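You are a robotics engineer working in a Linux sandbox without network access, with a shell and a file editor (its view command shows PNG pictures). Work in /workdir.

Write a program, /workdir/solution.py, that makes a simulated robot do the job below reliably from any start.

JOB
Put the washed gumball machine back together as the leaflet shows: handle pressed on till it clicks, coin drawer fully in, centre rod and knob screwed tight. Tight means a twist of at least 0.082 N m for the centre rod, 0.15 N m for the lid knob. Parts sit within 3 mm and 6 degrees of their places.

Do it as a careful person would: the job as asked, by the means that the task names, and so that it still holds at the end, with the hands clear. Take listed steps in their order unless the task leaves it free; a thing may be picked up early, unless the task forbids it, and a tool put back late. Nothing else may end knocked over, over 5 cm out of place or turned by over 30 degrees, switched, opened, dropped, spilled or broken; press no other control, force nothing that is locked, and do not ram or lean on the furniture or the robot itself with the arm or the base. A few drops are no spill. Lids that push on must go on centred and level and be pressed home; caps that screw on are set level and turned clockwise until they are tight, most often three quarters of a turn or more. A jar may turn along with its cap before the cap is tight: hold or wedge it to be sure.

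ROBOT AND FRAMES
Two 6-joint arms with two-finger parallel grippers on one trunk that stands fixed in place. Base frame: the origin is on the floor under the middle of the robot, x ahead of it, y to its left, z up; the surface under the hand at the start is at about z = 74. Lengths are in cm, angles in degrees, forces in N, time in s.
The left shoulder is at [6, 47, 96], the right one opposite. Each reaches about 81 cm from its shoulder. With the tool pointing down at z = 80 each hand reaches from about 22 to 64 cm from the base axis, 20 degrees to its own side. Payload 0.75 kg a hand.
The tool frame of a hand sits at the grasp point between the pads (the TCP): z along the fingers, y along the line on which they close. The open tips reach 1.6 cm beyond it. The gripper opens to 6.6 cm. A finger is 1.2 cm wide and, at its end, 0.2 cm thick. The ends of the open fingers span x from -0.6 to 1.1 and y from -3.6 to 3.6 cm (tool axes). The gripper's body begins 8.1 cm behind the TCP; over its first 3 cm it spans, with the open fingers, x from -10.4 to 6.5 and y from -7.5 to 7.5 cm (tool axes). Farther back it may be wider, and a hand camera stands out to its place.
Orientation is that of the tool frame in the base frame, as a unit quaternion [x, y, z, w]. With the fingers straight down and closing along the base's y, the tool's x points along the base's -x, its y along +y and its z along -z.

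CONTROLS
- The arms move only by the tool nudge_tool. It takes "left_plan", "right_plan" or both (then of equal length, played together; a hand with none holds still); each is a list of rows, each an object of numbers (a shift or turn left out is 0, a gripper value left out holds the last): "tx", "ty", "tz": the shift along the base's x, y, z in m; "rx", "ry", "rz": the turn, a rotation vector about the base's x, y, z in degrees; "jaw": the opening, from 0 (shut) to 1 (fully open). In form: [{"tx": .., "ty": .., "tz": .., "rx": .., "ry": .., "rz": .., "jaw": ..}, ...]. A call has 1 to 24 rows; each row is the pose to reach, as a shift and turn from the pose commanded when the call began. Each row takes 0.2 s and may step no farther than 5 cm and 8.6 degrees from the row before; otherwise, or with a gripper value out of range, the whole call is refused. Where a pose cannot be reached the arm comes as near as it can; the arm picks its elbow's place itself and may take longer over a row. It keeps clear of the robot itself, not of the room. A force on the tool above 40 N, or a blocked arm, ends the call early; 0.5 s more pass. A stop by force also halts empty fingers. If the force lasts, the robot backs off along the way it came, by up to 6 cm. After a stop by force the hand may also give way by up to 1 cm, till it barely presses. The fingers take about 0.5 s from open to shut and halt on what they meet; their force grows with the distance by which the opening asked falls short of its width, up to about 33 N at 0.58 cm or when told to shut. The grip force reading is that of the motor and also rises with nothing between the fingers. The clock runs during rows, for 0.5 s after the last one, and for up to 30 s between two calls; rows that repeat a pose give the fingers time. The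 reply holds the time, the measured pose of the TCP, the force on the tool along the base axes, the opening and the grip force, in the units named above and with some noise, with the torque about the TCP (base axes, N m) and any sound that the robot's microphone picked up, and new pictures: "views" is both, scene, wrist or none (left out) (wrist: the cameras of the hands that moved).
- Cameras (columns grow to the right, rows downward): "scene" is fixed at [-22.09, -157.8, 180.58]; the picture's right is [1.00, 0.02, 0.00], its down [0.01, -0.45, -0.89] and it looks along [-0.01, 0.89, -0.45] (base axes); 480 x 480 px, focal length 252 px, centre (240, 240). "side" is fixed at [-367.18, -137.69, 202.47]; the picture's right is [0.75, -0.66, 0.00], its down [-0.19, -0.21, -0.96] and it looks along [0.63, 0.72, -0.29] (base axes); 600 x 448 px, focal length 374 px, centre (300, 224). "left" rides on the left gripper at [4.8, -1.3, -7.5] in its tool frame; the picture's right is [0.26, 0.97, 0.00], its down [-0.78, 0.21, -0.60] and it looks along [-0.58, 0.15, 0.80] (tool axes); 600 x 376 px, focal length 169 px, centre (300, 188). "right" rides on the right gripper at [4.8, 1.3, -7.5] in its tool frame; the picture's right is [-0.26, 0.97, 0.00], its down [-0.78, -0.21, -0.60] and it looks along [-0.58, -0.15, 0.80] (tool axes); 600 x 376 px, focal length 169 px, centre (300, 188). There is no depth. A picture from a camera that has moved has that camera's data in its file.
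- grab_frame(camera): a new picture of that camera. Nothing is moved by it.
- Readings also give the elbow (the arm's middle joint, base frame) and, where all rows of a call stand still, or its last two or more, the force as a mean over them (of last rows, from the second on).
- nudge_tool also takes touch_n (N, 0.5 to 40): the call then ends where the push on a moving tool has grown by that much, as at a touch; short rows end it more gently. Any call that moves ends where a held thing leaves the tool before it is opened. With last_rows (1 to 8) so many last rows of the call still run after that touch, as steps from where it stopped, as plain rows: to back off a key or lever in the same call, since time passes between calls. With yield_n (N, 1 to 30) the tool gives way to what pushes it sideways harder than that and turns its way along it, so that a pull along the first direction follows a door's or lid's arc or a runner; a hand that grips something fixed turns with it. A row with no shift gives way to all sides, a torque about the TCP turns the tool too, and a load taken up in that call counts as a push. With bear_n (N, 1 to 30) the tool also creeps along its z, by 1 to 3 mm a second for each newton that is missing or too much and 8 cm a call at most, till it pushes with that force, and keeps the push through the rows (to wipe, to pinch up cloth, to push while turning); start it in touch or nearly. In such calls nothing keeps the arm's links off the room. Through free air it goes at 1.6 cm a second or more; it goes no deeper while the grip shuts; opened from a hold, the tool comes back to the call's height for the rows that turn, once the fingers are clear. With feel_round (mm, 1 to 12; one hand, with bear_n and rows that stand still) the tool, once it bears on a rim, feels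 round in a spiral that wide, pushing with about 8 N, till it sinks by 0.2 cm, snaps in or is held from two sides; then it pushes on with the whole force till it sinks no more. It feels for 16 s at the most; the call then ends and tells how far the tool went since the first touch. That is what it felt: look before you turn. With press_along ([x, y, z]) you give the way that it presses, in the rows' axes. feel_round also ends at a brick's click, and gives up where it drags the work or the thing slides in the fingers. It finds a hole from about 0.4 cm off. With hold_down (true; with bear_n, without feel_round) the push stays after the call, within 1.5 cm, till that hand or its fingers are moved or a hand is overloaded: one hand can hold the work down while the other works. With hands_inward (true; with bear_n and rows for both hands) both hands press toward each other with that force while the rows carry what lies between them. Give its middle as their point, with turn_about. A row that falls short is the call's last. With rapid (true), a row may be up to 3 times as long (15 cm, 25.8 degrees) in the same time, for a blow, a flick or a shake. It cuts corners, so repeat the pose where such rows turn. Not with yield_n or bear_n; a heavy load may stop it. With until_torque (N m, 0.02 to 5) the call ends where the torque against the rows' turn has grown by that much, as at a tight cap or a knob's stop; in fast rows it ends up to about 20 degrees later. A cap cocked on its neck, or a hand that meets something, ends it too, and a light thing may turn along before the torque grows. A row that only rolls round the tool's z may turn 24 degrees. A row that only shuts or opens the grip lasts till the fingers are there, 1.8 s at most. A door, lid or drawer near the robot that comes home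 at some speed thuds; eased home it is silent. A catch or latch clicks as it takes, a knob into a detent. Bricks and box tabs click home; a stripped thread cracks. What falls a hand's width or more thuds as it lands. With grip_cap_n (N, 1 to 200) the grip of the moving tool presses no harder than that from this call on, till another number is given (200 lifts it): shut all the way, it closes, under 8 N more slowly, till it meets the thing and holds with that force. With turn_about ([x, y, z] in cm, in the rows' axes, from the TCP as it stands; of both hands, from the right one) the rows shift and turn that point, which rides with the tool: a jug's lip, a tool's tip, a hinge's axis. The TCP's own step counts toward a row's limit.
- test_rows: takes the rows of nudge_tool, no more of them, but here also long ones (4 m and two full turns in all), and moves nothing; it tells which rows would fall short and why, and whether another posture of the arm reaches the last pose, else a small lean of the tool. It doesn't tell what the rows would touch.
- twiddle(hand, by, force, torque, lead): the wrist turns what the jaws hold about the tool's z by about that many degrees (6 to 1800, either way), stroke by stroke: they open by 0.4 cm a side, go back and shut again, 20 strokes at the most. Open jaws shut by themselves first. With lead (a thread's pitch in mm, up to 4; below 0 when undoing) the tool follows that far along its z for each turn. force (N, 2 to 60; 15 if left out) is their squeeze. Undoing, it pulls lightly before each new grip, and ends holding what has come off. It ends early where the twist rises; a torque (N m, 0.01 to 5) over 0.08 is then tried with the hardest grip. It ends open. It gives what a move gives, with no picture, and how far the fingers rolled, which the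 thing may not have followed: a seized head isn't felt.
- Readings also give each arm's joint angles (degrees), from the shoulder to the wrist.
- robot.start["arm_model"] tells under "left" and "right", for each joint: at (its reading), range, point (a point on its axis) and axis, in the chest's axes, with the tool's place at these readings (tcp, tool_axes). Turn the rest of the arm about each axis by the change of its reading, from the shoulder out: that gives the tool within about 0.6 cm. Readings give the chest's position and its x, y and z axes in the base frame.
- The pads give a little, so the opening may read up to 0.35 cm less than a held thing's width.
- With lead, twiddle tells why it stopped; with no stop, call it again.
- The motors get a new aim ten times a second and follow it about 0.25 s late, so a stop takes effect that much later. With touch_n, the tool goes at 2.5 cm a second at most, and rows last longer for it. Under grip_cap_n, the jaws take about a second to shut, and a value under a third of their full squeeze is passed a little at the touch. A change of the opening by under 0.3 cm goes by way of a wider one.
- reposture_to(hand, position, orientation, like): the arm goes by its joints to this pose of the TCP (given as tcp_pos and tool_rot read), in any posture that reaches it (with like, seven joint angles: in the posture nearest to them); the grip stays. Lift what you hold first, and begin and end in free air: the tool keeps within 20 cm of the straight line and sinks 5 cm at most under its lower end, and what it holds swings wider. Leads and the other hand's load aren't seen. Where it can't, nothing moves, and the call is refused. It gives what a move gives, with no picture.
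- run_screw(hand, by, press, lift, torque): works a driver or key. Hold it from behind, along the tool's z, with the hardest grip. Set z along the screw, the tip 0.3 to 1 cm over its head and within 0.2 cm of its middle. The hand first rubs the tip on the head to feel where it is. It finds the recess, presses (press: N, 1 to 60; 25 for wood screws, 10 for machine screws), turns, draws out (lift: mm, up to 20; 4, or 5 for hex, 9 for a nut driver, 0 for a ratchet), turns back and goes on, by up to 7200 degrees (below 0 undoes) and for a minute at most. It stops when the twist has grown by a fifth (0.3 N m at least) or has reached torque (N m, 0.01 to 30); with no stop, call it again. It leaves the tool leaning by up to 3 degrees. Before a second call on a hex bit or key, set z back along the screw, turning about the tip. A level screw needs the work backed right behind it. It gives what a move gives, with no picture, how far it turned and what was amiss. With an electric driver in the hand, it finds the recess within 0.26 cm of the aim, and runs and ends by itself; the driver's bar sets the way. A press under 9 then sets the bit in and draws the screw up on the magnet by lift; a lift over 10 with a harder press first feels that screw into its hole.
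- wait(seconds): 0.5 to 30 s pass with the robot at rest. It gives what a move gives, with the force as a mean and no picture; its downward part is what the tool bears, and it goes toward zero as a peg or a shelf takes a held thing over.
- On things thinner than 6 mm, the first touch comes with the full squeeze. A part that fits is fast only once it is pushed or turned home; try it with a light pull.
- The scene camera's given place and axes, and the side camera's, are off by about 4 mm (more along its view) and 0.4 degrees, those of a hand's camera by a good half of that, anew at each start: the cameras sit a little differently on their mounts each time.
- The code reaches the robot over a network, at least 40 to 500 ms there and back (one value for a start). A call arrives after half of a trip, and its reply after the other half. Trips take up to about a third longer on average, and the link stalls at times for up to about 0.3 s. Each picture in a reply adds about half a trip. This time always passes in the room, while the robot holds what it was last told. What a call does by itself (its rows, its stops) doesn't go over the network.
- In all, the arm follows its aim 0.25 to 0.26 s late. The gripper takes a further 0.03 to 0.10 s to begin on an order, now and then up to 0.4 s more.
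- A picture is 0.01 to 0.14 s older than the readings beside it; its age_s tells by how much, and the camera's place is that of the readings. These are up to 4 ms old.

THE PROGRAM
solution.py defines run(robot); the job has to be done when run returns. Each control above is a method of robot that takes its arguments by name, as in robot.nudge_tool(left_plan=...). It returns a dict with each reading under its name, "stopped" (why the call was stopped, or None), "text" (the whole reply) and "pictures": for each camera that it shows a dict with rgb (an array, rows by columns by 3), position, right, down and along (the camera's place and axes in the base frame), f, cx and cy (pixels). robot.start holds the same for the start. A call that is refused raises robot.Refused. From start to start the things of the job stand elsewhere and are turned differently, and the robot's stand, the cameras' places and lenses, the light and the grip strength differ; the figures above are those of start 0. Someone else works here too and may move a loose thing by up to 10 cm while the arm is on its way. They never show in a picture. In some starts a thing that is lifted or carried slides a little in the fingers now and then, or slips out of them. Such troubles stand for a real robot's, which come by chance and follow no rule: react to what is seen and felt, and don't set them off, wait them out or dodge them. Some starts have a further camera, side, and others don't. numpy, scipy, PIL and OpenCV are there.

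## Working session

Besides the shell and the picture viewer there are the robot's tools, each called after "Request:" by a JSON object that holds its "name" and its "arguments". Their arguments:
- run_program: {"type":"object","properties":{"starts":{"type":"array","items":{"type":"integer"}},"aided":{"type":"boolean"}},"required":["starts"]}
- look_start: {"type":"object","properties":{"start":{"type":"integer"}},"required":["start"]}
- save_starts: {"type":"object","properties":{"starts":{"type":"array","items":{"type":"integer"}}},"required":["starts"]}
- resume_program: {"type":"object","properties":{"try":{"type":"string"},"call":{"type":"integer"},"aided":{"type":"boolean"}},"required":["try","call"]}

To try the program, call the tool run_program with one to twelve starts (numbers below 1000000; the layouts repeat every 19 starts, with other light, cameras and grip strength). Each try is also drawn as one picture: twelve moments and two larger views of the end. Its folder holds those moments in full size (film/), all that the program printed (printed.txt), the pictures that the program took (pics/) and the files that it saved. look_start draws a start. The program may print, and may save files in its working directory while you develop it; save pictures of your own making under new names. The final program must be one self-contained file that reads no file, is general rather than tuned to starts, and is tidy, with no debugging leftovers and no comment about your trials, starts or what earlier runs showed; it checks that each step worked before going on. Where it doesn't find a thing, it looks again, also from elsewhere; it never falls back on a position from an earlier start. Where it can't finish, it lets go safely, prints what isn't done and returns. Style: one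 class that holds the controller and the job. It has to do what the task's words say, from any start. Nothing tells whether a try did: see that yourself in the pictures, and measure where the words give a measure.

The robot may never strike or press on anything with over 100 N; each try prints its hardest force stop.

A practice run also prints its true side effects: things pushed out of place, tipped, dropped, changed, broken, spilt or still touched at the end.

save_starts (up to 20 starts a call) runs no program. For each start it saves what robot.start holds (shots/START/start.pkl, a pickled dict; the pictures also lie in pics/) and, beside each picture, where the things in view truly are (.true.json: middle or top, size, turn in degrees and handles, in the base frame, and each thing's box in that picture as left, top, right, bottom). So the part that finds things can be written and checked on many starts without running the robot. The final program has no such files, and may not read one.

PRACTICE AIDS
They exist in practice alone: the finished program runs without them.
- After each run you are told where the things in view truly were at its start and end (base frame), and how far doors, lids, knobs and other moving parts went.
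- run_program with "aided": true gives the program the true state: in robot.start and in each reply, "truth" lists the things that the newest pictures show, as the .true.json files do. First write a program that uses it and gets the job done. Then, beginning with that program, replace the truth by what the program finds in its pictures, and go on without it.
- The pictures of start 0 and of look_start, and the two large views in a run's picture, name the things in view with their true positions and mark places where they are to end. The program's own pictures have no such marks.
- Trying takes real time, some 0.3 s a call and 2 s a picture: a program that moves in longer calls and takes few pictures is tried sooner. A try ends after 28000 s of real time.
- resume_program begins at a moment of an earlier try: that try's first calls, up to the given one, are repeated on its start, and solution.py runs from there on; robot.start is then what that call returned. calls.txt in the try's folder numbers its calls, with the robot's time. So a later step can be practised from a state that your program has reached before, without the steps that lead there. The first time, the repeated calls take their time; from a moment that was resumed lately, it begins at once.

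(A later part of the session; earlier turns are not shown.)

```bash
cd /workdir; cat src/h_planning.py src/i_handling.py
```

```text
    # ------------------------------------------------------------ choosing grasps and places

    def stances(self, arm, name, tools, openings, way=4 * Z, close=(), body=None, careful=True):
        """For tool poses (places by grasps): the postures at them, backed off from them and shifted by way, and their cost."""
        q = postures(arm.side, np.stack([tools, tools @ shift(z=-4), pose(np.reshape(way, (-1, 1, 3))) @ tools], 2))
        room = np.where(np.nan_to_num(np.abs(q - q[..., :1, :]).max((-1, -2)), nan=99) < 60, leeway(q).min(-1), -99)
        cost = 4 * np.exp(-np.maximum(room, 0) / 9) + 3 * (q[..., 0, 4] < 0) + 0.0001 * q[..., 0, 3] ** 2
        cost = np.where(room > 1.5, cost, np.inf)
        q, cost = np.where((cost[0] <= cost[1])[..., None, None], q[0], q[1]), cost.min(0)
        obstacles = self.obstacles([name], close, body) if careful else self.obstacles(PARTS, ())[1:]
        for opening in np.unique(openings):
            good = np.isfinite(cost) & (openings == opening)
            if good.any():
                free = self.clearance(arm, q[good], hand_balls(arm.side, opening), obstacles, alone=True)[1].min((1, 2))
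                cost[good] += np.where(free > 0.2, 3 * np.exp(-np.maximum(free, 0) / 0.7), np.inf)
        return q, cost

    def takings(self, arm, name, places, choice):
        """Stances for taking a part from the table, or from where it lies askew in the machine."""
        close = ['body'] + self.fitted if self.in_machine(name) else []
        q, cost = self.stances(arm, name, places[:, None] @ choice.approach, choice.opening, self.way_out(name), close)
        return q, cost + choice.cost

    def in_machine(self, name):
        there = (inverse(self.where('body')) @ self.where(name))[:3, 3]
        return name != 'body' and there[2] > 0.3 and norm(there[:2]) < SWEEP

    def way_out(self, name):
        """The shift that frees a part from where it lies."""
        if not self.in_machine(name):
            return Z * (5 if name == 'rod' else 3)
        body, door = self.where('body'), ENTRIES[name]
        out = (inverse(body) @ self.where(name) - PARTS[name].seat)[:3, 3] @ door.way
        return body[:3, :3] @ door.way * max(door.clear + 2 - out, 2)

    def fittings(self, arm, name, body):
        """For each final grasp of a part: the best turn of its seat, the postures there, and their cost."""
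        choice, door, turns, seat = GRASPS[name][GRASPS[name].final], ENTRIES[name], symmetries(name), PARTS[name].seat
        machine, way = ['body'] + self.fitted, door.way * (door.clear + 2)
        q, cost = self.stances(arm, name, (body @ turns @ seat)[:, None] @ choice.tool, choice.opening, body[:3, :3] @ way, machine, body)
        cost[self.room_for(name, body @ pose(np.outer([0, 0.5, 1], way)) @ seat, machine).min() < 0.4] = np.inf
        cost += np.nan_to_num(stiffness_cost(q[..., 0, :]) / 2)
        if name in THREADS:
            cost += np.nan_to_num(SIDES[arm.side] * q[..., 0, 5] / 150 + 1) * (choice.lean == 0)
        if name == 'handle':
            for n, k in zip(*np.nonzero(np.isfinite(cost))):
                cost[n, k] += max(self.plan_brace(self.other(arm), body, q[n, k, 0]).cost - 6, 0)
        best, each = cost.argmin(0), np.arange(len(choice))
        return turns[best], q[best, each], cost[best, each]

    def plan_brace(self, arm, body, busy):
        """How this arm can hold the body by its wall while the other one has the posture busy."""
        choice = GRASPS['body'][GRASPS['body'].tool[:, 1, 3] > -3]
        q, cost = (v[0] for v in self.stances(arm, 'body', (body @ choice.tool)[None], choice.opening, Z, self.fitted, body))
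        cost += choice.cost + 3 * (np.abs(choice.tool[:, 0, 3]) > 3)
        theirs, sizes = arm_balls(self.other(arm).side, busy, hand_balls(self.other(arm).side, 4))
        for k in np.flatnonzero(np.isfinite(cost)):
            own, radii = arm_balls(arm.side, q[k], hand_balls(arm.side, 3))
            cost[k] += np.inf if (norm(own[..., None, :] - theirs) - sizes - radii[:, None]).min() < 3 else 0
        k = cost.argmin()
        return SimpleNamespace(arm=arm, grasp=choice[k], before=q[k, 1], cost=cost[k])

    def plan_fitting(self, name, body, places=None):
        """For each place of a part, the cheapest way to take it from there into the machine in one grasp."""
        places, choice = self.where(name)[None] if places is None else places, GRASPS[name][GRASPS[name].final]
        plans = [SimpleNamespace(cost=np.inf)] * len(places)
        for arm in self.arms.values():
            turns, there, cost = self.fittings(arm, name, body)
            cost += [self.setbacks.count((arm.side, grasp.tool.tobytes())) for grasp in choice]
            good = np.argsort(cost + choice.cost)[:min(np.isfinite(cost).sum(), 5000 // len(places))]
            q, total = self.takings(arm, name, places, choice[good]) if len(good) else ((), ())
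            for n, row in enumerate(total):
                k = (row + cost[good]).argmin()
                if row[k] + cost[good[k]] < plans[n].cost:
                    plans[n] = SimpleNamespace(arm=arm, grasp=choice[good[k]], before=q[n, k, 1], turn=turns[good[k]],
                                               there=there[good[k], 2], cost=row[k] + cost[good[k]])
        return plans

    def room_for(self, name, places, skip=()):
        """How far a part would be from other things at each of these places."""
        balls = balls_of(PARTS[name].solids)
        points = carry(places, balls[:, :3])
        return np.min([(distance_to(block, carry(inverse(place), points)) - balls[:, 3]).min(-1)
                       for place, block, _ in self.obstacles([name, *skip])[1:]], 0)

    def plan_move(self, name, body, avoid=np.zeros((0, 3))):
        """The best way to put a part down elsewhere, from where it can go into the machine; avoid lists circles (x, y, radius)."""
        x, y, angle = self.random.uniform((22, -60, 0), (66, 60, 360), (3000, 3)).T
        places = shift(x, y, self.estimate[36]) @ spin(Z, angle)
        near, far = np.sort([norm(places[:, :2, 3] - shoulder(side)[:2]) for side in SIDES], 0)
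        places = places[(near > 22) & (near < 62) & self.on_table(places, PARTS[name].reach)]
        room = np.minimum(self.room_for(name, places),
                          (norm(places[:, None, :2, 3] - avoid[:, :2]) - avoid[:, 2]).min(1, initial=99) - PARTS[name].reach)
        keep = np.flatnonzero(room > 1.5)[:700 if name in SIDE_PARTS else 200]
        if not len(keep):
            return SimpleNamespace(cost=np.inf)
        places, plans = places[keep], []
        later = np.minimum([plan.cost for plan in self.plan_fitting(name, body, places)], 14 + 0.1 * np.abs(places[:, 1, 3]))
        later += 3 * np.exp(-room[keep] / 2) + 0.02 * norm((places - self.where(name))[:, :3, 3])
        for arm in self.arms.values():
            q, cost = (v[0] for v in self.takings(arm, name, self.where(name)[None], GRASPS[name]))
            good = np.argsort(cost)[:min(np.isfinite(cost).sum(), 24)]
            best = np.argsort(later + np.maximum(norm(places[:, :2, 3] - shoulder(arm.side)[:2]) - 60, 0) ** 2 / 12)[:150]
            if len(good):
                there, total = self.stances(arm, name, places[best, None] @ GRASPS[name].tool[good], GRASPS[name].opening[good])
                total += cost[good] + later[best, None]
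                n, k = np.unravel_index(total.argmin(), total.shape)
                plans.append(SimpleNamespace(arm=arm, grasp=GRASPS[name][good[k]], before=q[good[k], 1], target=places[best[n]],
                                             there=there[n, k, 2], cost=total[n, k]))
        return min(plans, key=lambda plan: plan.cost, default=SimpleNamespace(cost=np.inf))

    def hindrances(self, name, stances):
        """What a stance for this part costs at best if loose parts may be cleared away, those parts, and circles to keep
        them out of. The function stances gives an arm's postures and their costs."""
        def best():
            options = [(arm, *stances(arm)) for arm in self.arms.values()]
            return min(((cost.min(), arm, q[cost.argmin()]) for arm, q, cost in options), key=lambda option: option[0])

        cost, ignored = best()[0], self.ignored
        if cost > 5:
            loose = [other for other in self.lying() if other not in (name, 'body', 'rod', 'rest', *ignored)]
            self.ignored = ignored + loose
            cleared, arm, q = best()
            self.ignored = ignored
            if cleared + 4 < cost:
                middles, radii = arm_balls(arm.side, q, hand_balls(arm.side, 5))
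                balls = np.c_[middles.reshape(-1, 3), np.tile(radii, len(q))]
                hits = [other for other in loose if min((distance_to(block, carry(inverse(self.where(other)), balls[:, :3]))
                                                         - balls[:, 3]).min() for block in PARTS[other].solids) < 1]
                return cleared + 2.5 * len(hits), hits, balls[balls[:, 2] - balls[:, 3] < TABLE + 10][:, [0, 1, 3]]
        return cost, [], np.zeros((0, 3))

    def ease_of_fitting(self, name, bodies):
        """Rough cost of fitting a part for each pose of the body, with a price for having to put it down on the way."""
        choice, door, costs = GRASPS[name][GRASPS[name].final], ENTRIES[name], []
        for arm in self.arms.values():
            taking = np.minimum(self.takings(arm, name, self.where(name)[None], choice)[1], 5 + choice.cost)
            fitting = self.stances(arm, name, (bodies @ PARTS[name].seat)[:, None] @ choice.tool, choice.opening,
                                   bodies[:, :3, :3] @ door.way * (door.clear + 2), careful=False)[1]
            costs.append((taking + fitting).min(1))
        return np.minimum(np.min(costs, 0), 30)

    def in_the_way(self, bodies):
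        """For each loose part, whether the body with what is fitted to it would touch it at these poses."""
        balls = np.concatenate([np.c_[carry(PARTS[name].seat, b[:, :3]), b[:, 3]] for name in ['body'] + self.fitted
                                for b in [balls_of(PARTS[name].solids)]])
        balls = balls[balls[:, 2] < 4]
        points = carry(bodies, balls[:, :3])
        return {name: np.min([(distance_to(block, carry(inverse(self.where(name)), points)) - balls[:, 3]).min(-1)
                              for block in PARTS[name].solids], 0) < (2.5 if name == 'globe' else 1.3)
                for name in self.lying() if name != 'body'}

    def plan_station(self, names):
        """Where the body should stand for fitting these parts: its poses on the way there, and the parts in that way."""
        now, sides = self.where('body'), [name for name in names if name in SIDE_PARTS]
        x, y, angle = grid(np.arange(31, 58, 2.5), np.arange(-21, 22, 3.5), np.arange(-180, 180, 15) if sides else [0, -20, 20])
        steps = np.r_[np.zeros((1, 3)), np.c_[x - now[0, 3], y - now[1, 3], angle]]
        bodies = shift(*steps[:, :2].T) @ now @ spin(Z, steps[:, 2])
        near, far = np.sort([norm(bodies[:, :2, 3] - shoulder(side)[:2]) for side in SIDES], 0)
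        cost = (np.maximum(near - 51, 0) ** 2 / 6 + np.maximum(far - 59, 0) ** 2 / 20) * (0.25 if sides else 1)
        cost += 0.04 * norm(steps[:, :2]) + 0.006 * np.abs(steps[:, 2]) + steps.any(1) * (2.5 + 99 * ~self.on_table(bodies, 7))
        for name in SIDE_PARTS:
            if name not in self.fitted:
                cost += self.ease_of_fitting(name, bodies) * (1 if name in names else 0.15)
        blocked = self.in_the_way(bodies)
        rough = cost + sum((20 if name in ('rest', 'rod') else 2.5) * hit for name, hit in blocked.items()) * steps.any(1)
        best = SimpleNamespace(cost=np.inf)
        for k in np.argsort(rough)[:120]:
            if rough[k] >= best.cost:
                break
            part, ways = np.linspace(0, 1, 2 + int(norm(steps[k, :2]) / 1.5 + abs(steps[k, 2]) / 10)) if k else np.zeros(1), []
            for turned in (part, np.clip(2 * part - 1, 0, 1), np.clip(2 * part, 0, 1)):
                way = shift(*np.outer(steps[k, :2], part)) @ now @ spin(Z, turned * steps[k, 2])
                hits = [name for name, hit in self.in_the_way(way).items() if hit[1:].sum() > hit[0] * min(3, len(way) - 1)]
                ways.append(SimpleNamespace(cost=cost[k] + sum(20 if name in ('rest', 'rod') else 2.5 for name in hits), way=way, hits=hits))
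            station = min(ways, key=lambda option: option.cost)
            self.ignored = station.hits
            for name in sides:
                if station.cost < best.cost:
                    station.cost += np.clip(self.hindrances(name, lambda arm: self.fittings(arm, name, bodies[k])[1:])[0] - 3, 0, 20)
            self.ignored = []
            best = min(best, station, key=lambda option: option.cost)
        return best

    def plan_drag(self, way):
        """The grasp on the body's wall that takes it farthest along its way."""
        plans, choice = [], GRASPS['body']
        choice = choice[choice.tool[:, 1, 3] > -3] if 'chute' in self.fitted else choice
        for arm in self.arms.values():
            tools = way[:, None] @ choice.tool
            q, cost = self.stances(arm, 'body', tools, choice.opening, Z, self.fitted, careful=False)
            cost[0] = self.stances(arm, 'body', tools[:1], choice.opening, Z, self.fitted)[1][0]
            smooth = np.abs(np.diff(q[:, :, 0], axis=0, prepend=q[:1, :, 0])).max(-1) < 40
            good = np.cumprod(np.isfinite(cost) & smooth, 0).astype(bool)
            total = np.where(good, cost + stiffness_cost(q[:, :, 0]), 0).max(0) + choice.cost + 20 * (1 - good.mean(0)) + 99 * ~good[1]
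            k = total.argmin()
            plans.append(SimpleNamespace(arm=arm, grasp=choice[k], before=q[0, k, 1], way=way[good[:, k]], cost=total[k]))
        return min(plans, key=lambda plan: plan.cost)

    def on_table(self, places, radius):
        return np.array([cv2.pointPolygonTest(self.work_area, (x, y), True) >= radius for x, y in places[:, :2, 3].tolist()])

    # ------------------------------------------------------------ picking up and putting down

    def sight(self, arm, name, doubt=None, needed=True):
        """Takes a picture and gives the part's pose; doubt tells how far it may have been pushed since the last look."""
        if doubt:
            self.new_spot(name, self.where(name), doubt)
        view = arm.view = self.picture(arm)
        if arm.held:
            self.check_held(view)
        place = self.measure(view, name)
        if place is None and needed:
            self.lose(name, 'is not where it was')
        return self.where(name) if place is None else place

    def check_held(self, view, doubt=None):
        arm = self.arms[view.side]
        if not self.measure_held(view, doubt) and arm.gap < 0.6 * arm.held_gap:
            name, arm.held = arm.held, None
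            self.lose(name, 'is not in the hand')

    def take(self, name, plan):
        """Shuts the fingers on a part."""
        arm, grasp = plan.arm, plan.grasp
        if not self.other(arm).held:
            self.park(self.other(arm))
        self.travel(arm, plan.before, grasp.opening)
        for back in (1.8, 0):
            place = self.sight(arm, name) @ grasp.approach @ inverse(grasp.tool)
            self.slide(arm, place @ grasp.tool @ shift(z=-back))
        self.settle(arm, place @ grasp.tool, within=0.08, tries=5)
        self.grip(arm, 0)
        arm.grasp = grasp
        if not max(-0.45, 0.05 - grasp.width) < arm.gap - grasp.width < (1 if name == 'body' else 0.35):
            self.lose(name, 'was missed')
        pinch = pose(grasp.pinch)
        astray = step_between(pinch, inverse(self.tool(arm)) @ place @ grasp.tool @ pinch)
        if name != 'body':
            astray *= (1, 0, 1, 0, 1, 0)  # the fingers centre and square a light part
        arm.hold = moved(pinch, astray) @ inverse(grasp.tool @ pinch)
        arm.held, arm.held_gap, arm.clearness = name, arm.gap, 0.6

    def pick(self, name, plan):
        arm, way = plan.arm, self.way_out(name)
        if not self.in_machine(name):
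            self.homes[name] = self.where(name)
        self.take(name, plan)
        self.slide(arm, pose(way) @ self.tool(arm), pace=1, free=False)
        self.check_held(self.picture(arm), GRIPPED)

    def let_go(self, arm, spare=1.8, back=4):
        """Takes the load off the arm, opens the fingers and backs off."""
        self.follow(arm, self.angles(arm)[None], free=False)
        arm.held = arm.job = None
        self.grip(arm, arm.gap + spare)
        self.slide(arm, self.tool(arm) @ shift(z=-back), free=False)

    def put_down(self, arm, target, near):
        """Stands the held part on the table; near is a posture like the one needed above the target."""
        name = arm.held
        self.travel(arm, posture_near(arm.side, shift(z=3) @ target @ inverse(arm.hold), near))
        self.check_held(self.picture(arm))
        self.slide(arm, shift(z=0.5) @ target @ inverse(arm.hold), pace=1)
        self.slide(arm, shift(z=-0.2) @ target @ inverse(arm.hold), pace=0.3, free=False)
        self.new_spot(name, self.tool(arm) @ arm.hold, (0.4, 0.4, 4), np.eye(4))
        self.let_go(arm)
        self.sight(arm, name)

    def move(self, name, plan):
        """Puts a part down elsewhere on the table."""
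        if not np.isfinite(plan.cost):
            raise RuntimeError('the %s is out of reach' % PARTS[name].title)
        self.pick(name, plan)
        self.put_down(plan.arm, plan.target, plan.there)

    def drag(self, plan):
        """Draws the body over the table by its wall; it is too heavy to lift."""
        arm = plan.arm
        self.take('body', plan)
        for leg in np.array_split(plan.way[1:], -(-len(plan.way[1:]) // 5)):
            hold, path = arm.hold, [self.angles(arm)]
            for place in leg:
                path.append(posture_near(arm.side, place @ inverse(hold), path[-1]))
            going = self.follow(arm, self.paced(arm, np.array(path), 1), free=False)
            if not (self.measure_held(self.picture(arm), spread(0.3, 0.3, 0.1, 1.5, 1.5, 6)) and going):
                break
        now = self.tool(arm) @ arm.hold
        if 0.7 < norm((leg[-1] - now)[:2, 3]) < 3:
            self.slide(arm, shift(*1.6 * (leg[-1] - now)[:2, 3]) @ self.tool(arm), pace=1, free=False)
        self.new_spot('body', self.tool(arm) @ arm.hold, (0.6, 0.6, 6))
        self.let_go(arm, 2)
        self.sight(arm, 'body')

    def bring_body(self, names):
        """Clears the way and drags the body to where these parts are easy to fit."""
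        for _ in range(5):
            station = self.plan_station(names)
            if len(station.way) < 2:
                return
            for name in station.hits:
                self.move(name, self.plan_move(name, station.way[-1], np.c_[station.way[:, :2, 3], np.full(len(station.way), SWEEP)]))
            plan = self.plan_drag(station.way)
            if len(plan.way) < 2:
                raise RuntimeError('the body is out of reach')
            self.drag(plan)
            if norm((self.where('body') - station.way[-1])[:2, 3]) < 1.5 and abs(heading(inverse(self.where('body')) @ station.way[-1])) < 10:
                return

    def make_room(self, name, stances):
        _, hits, circles = self.hindrances(name, stances)
        for other in hits:
            self.move(other, self.plan_move(other, self.where('body'), circles))

    def fetch(self, name):
        """Picks a part up so that it can be fitted, putting it down in a better place first if need be."""
        self.make_room(name, lambda arm: self.fittings(arm, name, self.where('body'))[1:])
        self.make_room(name, lambda arm: [v[0] for v in self.takings(arm, name, self.where(name)[None], GRASPS[name])])
        for limit in (7, 10, 14, np.inf):
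            plan = self.plan_fitting(name, self.where('body'))[0]
            if plan.cost < limit or name == 'rod':
                break
            detour = self.plan_move(name, self.where('body'))
            if plan.cost < detour.cost + 2:
                break
            self.move(name, detour)
        if not np.isfinite(plan.cost):
            raise RuntimeError('no grasp takes the %s into the machine' % PARTS[name].title)
        self.setbacks.append((plan.arm.side, plan.grasp.tool.tobytes()))
        self.pick(name, plan)
        plan.name, plan.door, plan.seat, plan.arm.job = name, ENTRIES[name], PARTS[name].seat, plan
        plan.arm.hold = plan.arm.hold @ spin(Z, plan.grasp.about)
        plan.turn = plan.turn @ plan.seat @ spin(Z, plan.grasp.about) @ inverse(plan.seat)
        return plan
```

```bash
cd /workdir; cat src/j_fitting.py src/k_finding.py src/y_job.py
```

```text
    # ------------------------------------------------------------ putting parts in
    # A job holds the arm, the part's name, its entry (door) and seat, and the body's frame as that arm's camera sees it,
    # with the turn that suits the hand.

    def aimed(self, job, out, aside=0, tilt=(0, 0, 0)):
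        """The tool's pose that has the held part this far out of its seat."""
        nose = carry(job.seat, job.door.nose)
        return job.body @ pose(nose + job.door.way * out + aside, turn(tilt)) @ pose(-nose) @ job.seat @ inverse(job.arm.hold)

    def offset(self, job, point=(0, 0, 0)):
        """Where a point of the held part is from its place in the seat, in the body's axes."""
        return carry(inverse(job.body) @ self.tool(job.arm) @ job.arm.hold, point) - carry(job.seat, point)

    def fit_in_machine(self, view, name, place, doubt):
        """Fits a part that should have this pose on or in the machine."""
        camera = self.camera(view)
        found = fit(view, PARTS[name].model, inverse(camera) @ place, doubt, self.blockers(view, name))
        found.place = camera @ found.seen
        return found

    def review(self, job, doubt=(0.15, 0.15, 1.2)):
        """Looks at the held part and the machine."""
        body, guide = self.sight(job.arm, 'body', doubt, needed=job.name not in HANGING), job.door.guide
        if guide != 'body':
            found = self.fit_in_machine(job.arm.view, guide, body @ PARTS[guide].seat, spread(0.08, 0.4))
            if found.worth > 0.4:
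                body = found.place @ inverse(PARTS[guide].seat)
        job.body = body @ job.turn

    def present(self, job):
        """Brings the held part up to its entry."""
        arm, door, first = job.arm, job.door, job.door.stages[0]
        job.body = self.where('body') @ job.turn
        self.travel(arm, posture_near(arm.side, self.aimed(job, door.clear + 2), job.there))
        self.review(job, None)
        last = max(door.gates, default=door.clear) + first.out + 0.4
        for out in [last + 2.5] * (door.clear > last + 3) + [last]:
            self.slide(arm, self.aimed(job, out, first.aside, first.tilt), pace=1)
            self.review(job, None)

    def attempts(self, job, gate, count=16):
        """Lines the part up before a gate, each time a little aside of the last, and gives that offset."""
        arm, door, first = job.arm, job.door, job.door.stages[0]
        for attempt in range(count):
            a, b = 0.55 * attempt ** 0.55 * np.array([np.cos(2.4 * attempt), np.sin(2.4 * attempt)])
            aside = door.play * (a * np.roll(door.way, 1) + b * np.roll(door.way, 2))
            for step in door.stages[:-1]:
                self.settle(arm, self.aimed(job, gate + step.out, aside + step.aside, step.tilt), carry(arm.hold, door.nose),
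                            step.within, job.body[:3, :3], free=step is first)
            yield aside
            self.slide(arm, self.aimed(job, gate + first.out + 0.3, aside + first.aside, first.tilt), pace=0.5, free=False)
        raise RuntimeError('the %s does not go in' % PARTS[job.name].title)

    def enter(self, job, gate):
        """Tries a gate with short, light pushes till the part goes in."""
        last = job.door.stages[-1]
        for aside in self.attempts(job, gate):
            self.slide(job.arm, self.aimed(job, gate + last.out, aside + last.aside, last.tilt), pace=0.2, free=False)
            self.review(job)
            if self.offset(job) @ job.door.way < gate + max(0.45 * last.out, -0.55):
                return
            if gate < 1 and job.name != 'globe':
                self.stir(job, gate + last.out)
                if self.offset(job) @ job.door.way < gate + 0.45 * last.out:
                    return

    def stir(self, job, out):
        """Moves a flat part round in a small spiral while it bears on the machine, so that it drops in."""
        arm, angles = job.arm, np.linspace(0, 4 * np.pi, 17)[1:]
        asides = 0.3 * np.sin(angles / 4)[:, None] * np.c_[np.cos(angles), np.sin(angles), 0 * angles]
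        tools = np.array([self.aimed(job, out, aside) for aside in asides])
        self.follow(arm, posture_near(arm.side, tools, self.angles(arm)), free=False)
        self.review(job)

    def push_home(self, job):
        """Slides the part along its way till it stops in its seat."""
        out = self.offset(job) @ job.door.way
        for stop in [s for s in (6, 4, 2, 0.6) if s < out - 0.6] + [-0.3, -0.6, -1]:
            self.slide(job.arm, self.aimed(job, stop), pace=0.4, free=False)
            self.review(job, (0.25, 0.25, 2))
            if stop < 0 and self.offset(job) @ job.door.way < 0.15 - 0.1 * stop:
                return
        if self.offset(job) @ job.door.way > 0.6:
            raise RuntimeError('the %s sticks on its way in' % PARTS[job.name].title)

    def press_on(self, job):
        """Presses the handle on till it clicks, while the other hand holds the body."""
        arm, helper, clicks = job.arm, self.other(job.arm), self.clicks
        brace = self.plan_brace(helper, self.where('body'), self.angles(arm))
        if not np.isfinite(brace.cost):
            raise RuntimeError('the other hand cannot hold the body')
        self.take('body', brace)
        helper.held = None
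        self.review(job, (0.3, 0.3, 3))
        for aside in self.attempts(job, job.door.gates[0]):
            self.slide(arm, self.aimed(job, 0.3, aside), pace=0.2, free=False)
            for force in (5, 9, 14):
                if self.clicks == clicks:
                    self.slide(arm, self.aimed(job, 0, aside), pace=0.3, free=False, force=-force * job.body[:3, :3] @ job.door.way)
            if self.clicks > clicks:
                break
            self.follow(arm, self.angles(arm)[None], free=False)
            self.review(job, (0.3, 0.3, 3))
        self.let_go(arm, job.door.spare)
        self.let_go(helper, 2)
        self.park(helper)

    # ------------------------------------------------------------ screwing

    def twist(self, arm):
        """The clockwise torque that the hand exerts, with the wrist's friction in it."""
        readings = []
        for _ in range(4):
            self.take_readings(self.robot.wait(seconds=0.5))
            readings.append(-np.array(self.reply[arm.side + '_moment']) @ self.tool(arm)[:3, 2])
        return np.mean(readings)

    def bear_down(self, arm, force):
        self.follow(arm, self.angles(arm)[None], free=False, force=-force * Z)

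    def stroke(self, arm):
        """Turns the gripped part as far as the wrist goes. Tells whether it ran freely."""
        return self.roll(arm, 160 - SIDES[arm.side] * arm.read[5], 8.3, until_torque=0.09)

    def unwind(self, arm):
        self.roll(arm, -60 * int((SIDES[arm.side] * arm.read[5] + 165) / 60))

    def start_thread(self, job):
        """Sets the part on its thread and turns it, till a light pull shows that it has caught."""
        arm, thread = job.arm, THREADS[job.name]
        for aside in self.attempts(job, thread.start, 8):
            self.slide(arm, self.aimed(job, thread.start - 0.3, aside), pace=0.2, free=False)
            self.bear_down(arm, 5)
            self.stroke(arm)
            self.bear_down(arm, 0)
            before = self.tool(arm)
            self.slide(arm, shift(z=0.7) @ before, pace=0.3, free=False)
            if (self.tool(arm) - before)[2, 3] < 0.38:
                return
            self.unwind(arm)
            self.face(job)

    def face(self, job):
        """Takes the turn of the seat from the hand, which has rolled."""
        job.turn = spin(Z, heading(inverse(self.where('body')) @ self.tool(job.arm) @ job.arm.hold))
        self.review(job, (0.3, 0.3, 4))

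    def regrip(self, job, out):
        """Opens the fingers, turns the hand back and takes the part again, which stands this far out of its seat."""
        arm, name, hold = job.arm, job.name, job.arm.hold
        self.bear_down(arm, 0)
        arm.held = None
        self.grip(arm, arm.gap + 1.3)
        self.unwind(arm)
        self.face(job)
        found = self.fit_in_machine(arm.view, name, job.body @ shift(z=out) @ job.seat, spread(0.1, 0.1, 0.15, 0.3, 0.3, 3))
        middle = carry(found.place if found.worth > 0.4 else job.body @ job.seat, Z * job.grasp.tool[2, 3])
        arm.hold = inverse(job.grasp.tool) @ spin(Z, heading(job.grasp.tool @ hold))
        goal = self.aimed(job, max(out - 0.15, 0.25))
        goal[:2, 3] += middle[:2] - carry(goal, CENTRED * (1, 1, 0))[:2]
        self.settle(arm, goal, CENTRED, (0.07, 0.07, 0.12), tries=4)
        self.grip(arm, 0)
        if not -0.3 < arm.gap - job.grasp.width < 0.3:
            self.lose(name, 'is not on its thread')
        arm.held = name

    def tighten(self, job):
        """Turns the part on in small steps while bearing down on it, so that the machine stands still. Tells whether it is tight."""
        arm, wanted = job.arm, THREADS[job.name].tight * 1.3 + 0.06
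        self.bear_down(arm, 14)
        for step in range(14):
            self.roll(arm, 2.5, 1)
            torque = self.twist(arm)
            if torque > wanted or (step > 3 and torque < 0.085):
                break
        return torque > wanted

    def screw(self, job):
        """Screws the part down, stroke by stroke, till it is tight."""
        self.start_thread(job)
        for strokes in range(1, 16):
            out = max(0.5 - 0.085 * strokes, 0)
            self.regrip(job, out)
            self.bear_down(job.arm, 3)
            if not self.stroke(job.arm):
                self.regrip(job, out)
                if self.tighten(job):
                    return
        raise RuntimeError('the %s does not get tight' % PARTS[job.name].title)

    # ------------------------------------------------------------ one part after the other

    def locate_in_machine(self, view, name, body):
        """Fits a part that has been let go at its seat, allowing for its lying askew or part of the way out."""
        door, seat = ENTRIES[name], PARTS[name].seat
        tilts = [turn(6 * way) for way in (X, -X, Y, -Y)] if name not in SIDE_PARTS else []
        guesses = [pose(door.way * out) @ seat for out in (0, 0.6, 1.2)] + [pose(Z * 0.45) @ seat @ pose(rotation=t) for t in tilts]
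        fits = [self.fit_in_machine(view, name, body @ guess, spread(0.12, 1.5)) for guess in guesses]
        return max(fits, key=lambda found: found.evidence + 0.06 * found.weight * (found is fits[0]))

    def is_seated(self, job):
        """Looks whether the part sits in its place, if need be from elsewhere. If it lies askew, that becomes its spot."""
        arm, name = job.arm, job.name
        for look in range(3):
            if look:
                self.look_at(arm, carry(job.body @ job.seat, Z), job.body[:3, :3] @ job.door.way if name in SIDE_PARTS else None)
            self.fitted.append(name)
            self.update_machine()
            body = self.sight(arm, 'body', (0.3, 0.3, 3), needed=False) @ job.turn
            self.fitted.pop()
            self.update_machine()
            found = self.locate_in_machine(arm.view, name, body)
            miss = step_between(body @ job.seat, found.place)
            if convincing(found) and norm(miss[:3]) < 0.3 and norm(miss[3:5]) < 3.5:
                return True
        if not convincing(found):
            self.lose(name, 'is not in its place')
        place = self.where('body') @ job.turn @ inverse(body) @ found.place
        self.new_spot(name, place, (0.2, 0.2, 2), spin(Z, -heading(place)) @ shift(*-place[:2, 3], -self.estimate[36]) @ place)
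        return False

    def update_machine(self):
        self.machine = sampled(join(PARTS['body'].shape, *[placed(PARTS[n].seat, PARTS[n].shape) for n in self.fitted]), 0.4)

    def look_at(self, arm, target, facing=None):
        """Takes the camera to a new place from which it sees the target; facing is the way that the target shows."""
        q, eyes = self.viewpoints(arm, target, [15, 19, 24], [30, 45, 60, 75])
        if not len(q):
            raise RuntimeError('there is no way to look at the machine')
        sight, now = unit(eyes - target), unit(carry(self.tool(arm), arm.mount[:3, 3]) - target)
        cost = self.effort(arm, q) + 0.15 * norm(eyes - target) + 4 * (angle_between(sight, now) < 25)
        self.travel(arm, q[(cost if facing is None else cost - 3 * sight @ facing).argmin()], OPEN)

    def install(self, name):
        """Takes a part from where it lies to its place in the machine."""
        job = self.fetch(name)
        arm = job.arm
        self.present(job)
        if name == 'handle':
            self.press_on(job)
        else:
            for gate in job.door.gates:
                self.enter(job, gate)
            if name not in THREADS:
                self.push_home(job)
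            else:
                self.screw(job if job.grasp.lean == 0 else self.straighten(job))
            self.let_go(job.arm, job.door.spare, 6 if name == 'rod' else 4)
        if not self.is_seated(job):
            raise RuntimeError('the %s lies askew' % PARTS[name].title)
        self.fitted.append(name)
        self.update_machine()

    def straighten(self, job):
        """Stands the rod on its post and takes it again from straight above."""
        start = THREADS['rod'].start
        self.settle(job.arm, self.aimed(job, start + 0.2), job.arm.hold[:3, 3], (0.05, 0.05, 0.12))
        self.slide(job.arm, self.aimed(job, start - 0.3), pace=0.2, free=False)
        self.new_spot('rod', job.body @ job.seat, (0.2, 0.2, 3), shift(z=job.seat[2, 3] + start))
        self.let_go(job.arm, back=5)
        upright, plans = GRASPS['rod'][GRASPS['rod'].lean == 0], []
        for arm in self.arms.values():
            q, cost = (v[0] for v in self.stances(arm, 'rod', (self.where('rod') @ upright.tool)[None], upright.opening, Z, ['body'] + self.fitted))
            cost += np.nan_to_num(SIDES[arm.side] * q[:, 0, 5] / 100 + stiffness_cost(q[:, 0]))
            plans.append((cost.min(), arm, upright[cost.argmin()], q[cost.argmin(), 1]))
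        cost, job.arm, job.grasp, job.before = min(plans, key=lambda plan: plan[0])
        if not np.isfinite(cost):
            raise RuntimeError('the centre rod cannot be reached from above')
        self.take('rod', job)
        job.arm.job = job
        self.face(job)
        return job

    # ------------------------------------------------------------ finding the parts

    def overlook(self, arm, places):
        """Takes a picture from above, from where it adds most to what was seen of these places on the table."""
        self.park(self.other(arm))
        x, y, z, azimuth, roll, lean = self.random.uniform((20, -55, 20, 0, 0, 0), (68, 55, 34, 360, 360, 40), (6000, 6)).T
        tools = shift(x, y, TABLE + z) @ spin(Z, azimuth) @ spin(Y, 180 + lean) @ spin(Z, roll)
        q = postures(arm.side, tools)[0]
        tools, q = tools[leeway(q) > 6], q[leeway(q) > 6]
        need = np.exp(-1.2 * sum((clearness(view, self.camera(view), places) for view in self.views), np.zeros(len(places))))
        gain = clearness(arm.lens, tools @ self.mount(arm), places) @ need
        cost = 0.25 * self.effort(arm, q) - 4 * np.log(gain + 1e-3)
        cost[self.clearance(arm, q, self.balls(arm, 0), self.obstacles())[1].min(1) < 4] = np.inf
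        self.travel(arm, q[cost.argmin()], 0)
        self.views.append(self.picture(arm))

    def from_above(self, view, height=0.0, without=None):
        """Maps of a picture's tints at a height above the table, and of their weight, which is zero where known parts show."""
        camera = self.camera(view)
        if not hasattr(view, 'tints'):
            view.tints = tints(view, camera)
        cells = CELLS + Z * (height + self.estimate[36] - TABLE)
        uv = pixels(view, carry(inverse(camera), cells))
        covered = np.zeros_like(view.mask)
        for name in self.lying() + self.fitted:
            if name not in (without, 'globe', 'ring', *self.lost):
                covered |= silhouette(view, PARTS[name].model, inverse(camera) @ self.where(name))
        weight = clearness(view, camera, cells) ** 2
        return look_up(view.tints, uv), weight * (look_up(covered, uv, cv2.INTER_NEAREST) == 0)

    def likely_places(self, name, within):
        """The places in a map at which the pictures look most like the part, with their likeness."""
        kind, match, other, seen = LOOKS[name], 0, 0, 0.03
        for view in self.views:
            tint, weight = self.from_above(view, kind.height, name)
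            match += weight * np.exp(-0.5 * norm((tint - kind.tint) / kind.tolerance) ** 4)
            other += weight * (norm(tint / (0.6, 0.12, 0.12)) > 1)
            seen += weight
        match, other = match / seen, np.maximum(match, other) / seen
        likeness = disc_mean(match, kind.radius, kind.hole) - disc_mean(other, PARTS[name].reach + 3, PARTS[name].reach + 0.8)
        peaks = within & (likeness > 0.02) & (likeness >= cv2.dilate(likeness, round_kernel(6)))
        best = np.argsort(-likeness[peaks])[:4]
        return list(zip(CELLS[peaks][best], likeness[peaks][best]))

    def examine(self, name, place):
        """Fits the part near a place in the clearest pictures, turned every way. Gives the best turn and its fits."""
        part, doubt = PARTS[name], (0.3 if name == 'rod' else 1.2 if name in ('body', 'globe', 'plate') else 0.7)
        self.new_spot(name, pose(place), (doubt, doubt, 9), shift(z=0.9 * (name == 'rod')))
        near = place + np.outer([1, -1, 0, 0], X * part.reach) / 2 + np.outer([0, 0, 1, -1], Y * part.reach) / 2 + Z
        clear = np.array([clearness(view, self.camera(view), near).mean() for view in self.views])
        options = [SimpleNamespace(angle=a, fits=[], evidence=0) for a in np.arange(0, part.period or 1, 30)]
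        for view in [self.views[k] for k in np.argsort(-clear)[:3] if clear[k] > 0.25 * clear.max()]:
            (seen,), (unsure,) = self.foresee(self.arms[view.side], view.read[None], name)
            blockers = self.blockers(view, name)
            for option in options:
                turned = spin(Z, option.angle)
                found = fit(view, part.model, seen @ turned, seen_from(turned, unsure + seen_from(seen, READING_NOISE)), blockers)
                if found.worth > -0.5:
                    option.angle += heading(inverse(seen @ turned) @ found.seen) / (len(option.fits) + 1)
                    option.evidence += found.evidence
                    option.fits.append((view, found))
            ranked, options = sorted(options, key=lambda option: -option.evidence), []
            for option in ranked:
                if len(options) < 5 and all(abs(wrap(option.angle - o.angle, part.period or 360)) > 12 for o in options):
                    options.append(option)
        best = options[0]
        best.worth = np.average([0] + [f.worth for _, f in best.fits], weights=[8] + [f.weight for _, f in best.fits])
        best.place, best.options = pose(place) @ spin(Z, best.angle), options
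        return best

    def identify(self, name, within):
        """Looks for a part in the pictures at hand, and gives it a spot if it is there."""
        old, results = self.spots.get(name), []
        for place, likeness in self.likely_places(name, within) if name != 'rod' else [(self.where('rest')[:3, 3], 1)]:
            if not results or 0.8 + 0.5 * likeness > max(result.score for result in results):
                results.append(self.examine(name, place))
                results[-1].score = results[-1].worth + 0.5 * likeness
        best = max(results, key=lambda result: result.score, default=None)
        self.results = results
        if best is None or best.worth < 0.33:
            self.spots.pop(name, None)
            if old:
                self.spots[name] = old
            return False
        self.new_spot(name, best.place @ self.spots[name].lie, (2, 2, 12))
        self.lost.discard(name)
        for view, found in best.fits:
            if convincing(found):
                self.record(view, name, found)
        return True

    def calibrate(self, arm, count):
        """Looks at the body from the postures that tell most about the arm's errors."""
        done = []
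        for _ in range(count):
            q = self.viewpoints(arm, carry(self.where('body'), 5 * Z), [19, 24, 32], [35, 50, 65, 80], margin=3)[0]
            q = q[self.random.permutation(len(q))[:120]]
            if not len(q):
                return
            seen, doubt = self.foresee(arm, self.readings_for(arm, q), 'body')
            noise = np.array([seen_from(s, READING_NOISE) + spread(0.02, 0.1) for s in seen])
            gain = np.log(np.linalg.det(np.eye(6) + np.linalg.inv(noise) @ doubt))
            done.append(q[(self.effort(arm, q) - gain + 0.15 * norm(seen[:, :3, 3]) + sum(5 * (norm(q - d) < 40) for d in done)).argmin()])
            self.travel(arm, done[-1])
            view = self.picture(arm)
            for name in self.lying():
                if name == 'body' or norm((self.where(name) - self.camera(view))[:3, 3]) < 28:
                    self.measure(view, name)

    # ------------------------------------------------------------ the job

    def free_hand(self, arm):
        """Stands a held part back where it came from, or leaves it in the machine, and takes the hand away."""
        job, name = arm.job, arm.held
        if job and name and hasattr(job, 'body') and norm(self.offset(job)) < job.door.clear + 1.5:
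            if name == 'rod':
                self.slide(arm, self.aimed(job, THREADS['rod'].start), pace=0.4, free=False)
            else:
                self.slide(arm, self.aimed(job, job.door.clear + 2), pace=0.7, free=False)
        if name not in (None, 'body', 'rod'):
            target = self.homes[name]
            self.put_down(arm, target, postures(arm.side, shift(z=3) @ target @ inverse(arm.hold))[0])
        elif np.abs(self.angles(arm) - PARKED).max() > 8:
            if name:
                self.lost.add(name)
                self.new_spot(name, self.tool(arm) @ arm.hold)
            self.let_go(arm, 1.5, 3)

    def persist(self, step, *arguments):
        """Does a step; after a setback it frees the hands, looks for what was lost and tries again."""
        for tries_left in range(5, -1, -1):
            try:
                if tries_left < 5:
                    for arm in sorted(self.arms.values(), key=lambda arm: bool(arm.held)):
                        self.free_hand(arm)
                    for name in sorted(self.lost, key=list(PARTS).index):
                        self.find(name)
                        self.lost.discard(name)
                return step(*arguments)
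            except (RuntimeError, self.robot.Refused) as trouble:
                self.report(trouble)
                if not tries_left:
                    raise

    def report(self, trouble):
        print('Setback: %s.' % trouble)

    def assemble(self):
        self.persist(self.survey)
        for names in STAGES:
            for k, name in enumerate(names):
                if name in (*SIDE_PARTS, 'wheel'):
                    self.persist(self.bring_body, names[k:])
                self.persist(self.install, name)
        for arm in self.arms.values():
            self.persist(self.park, arm)
```

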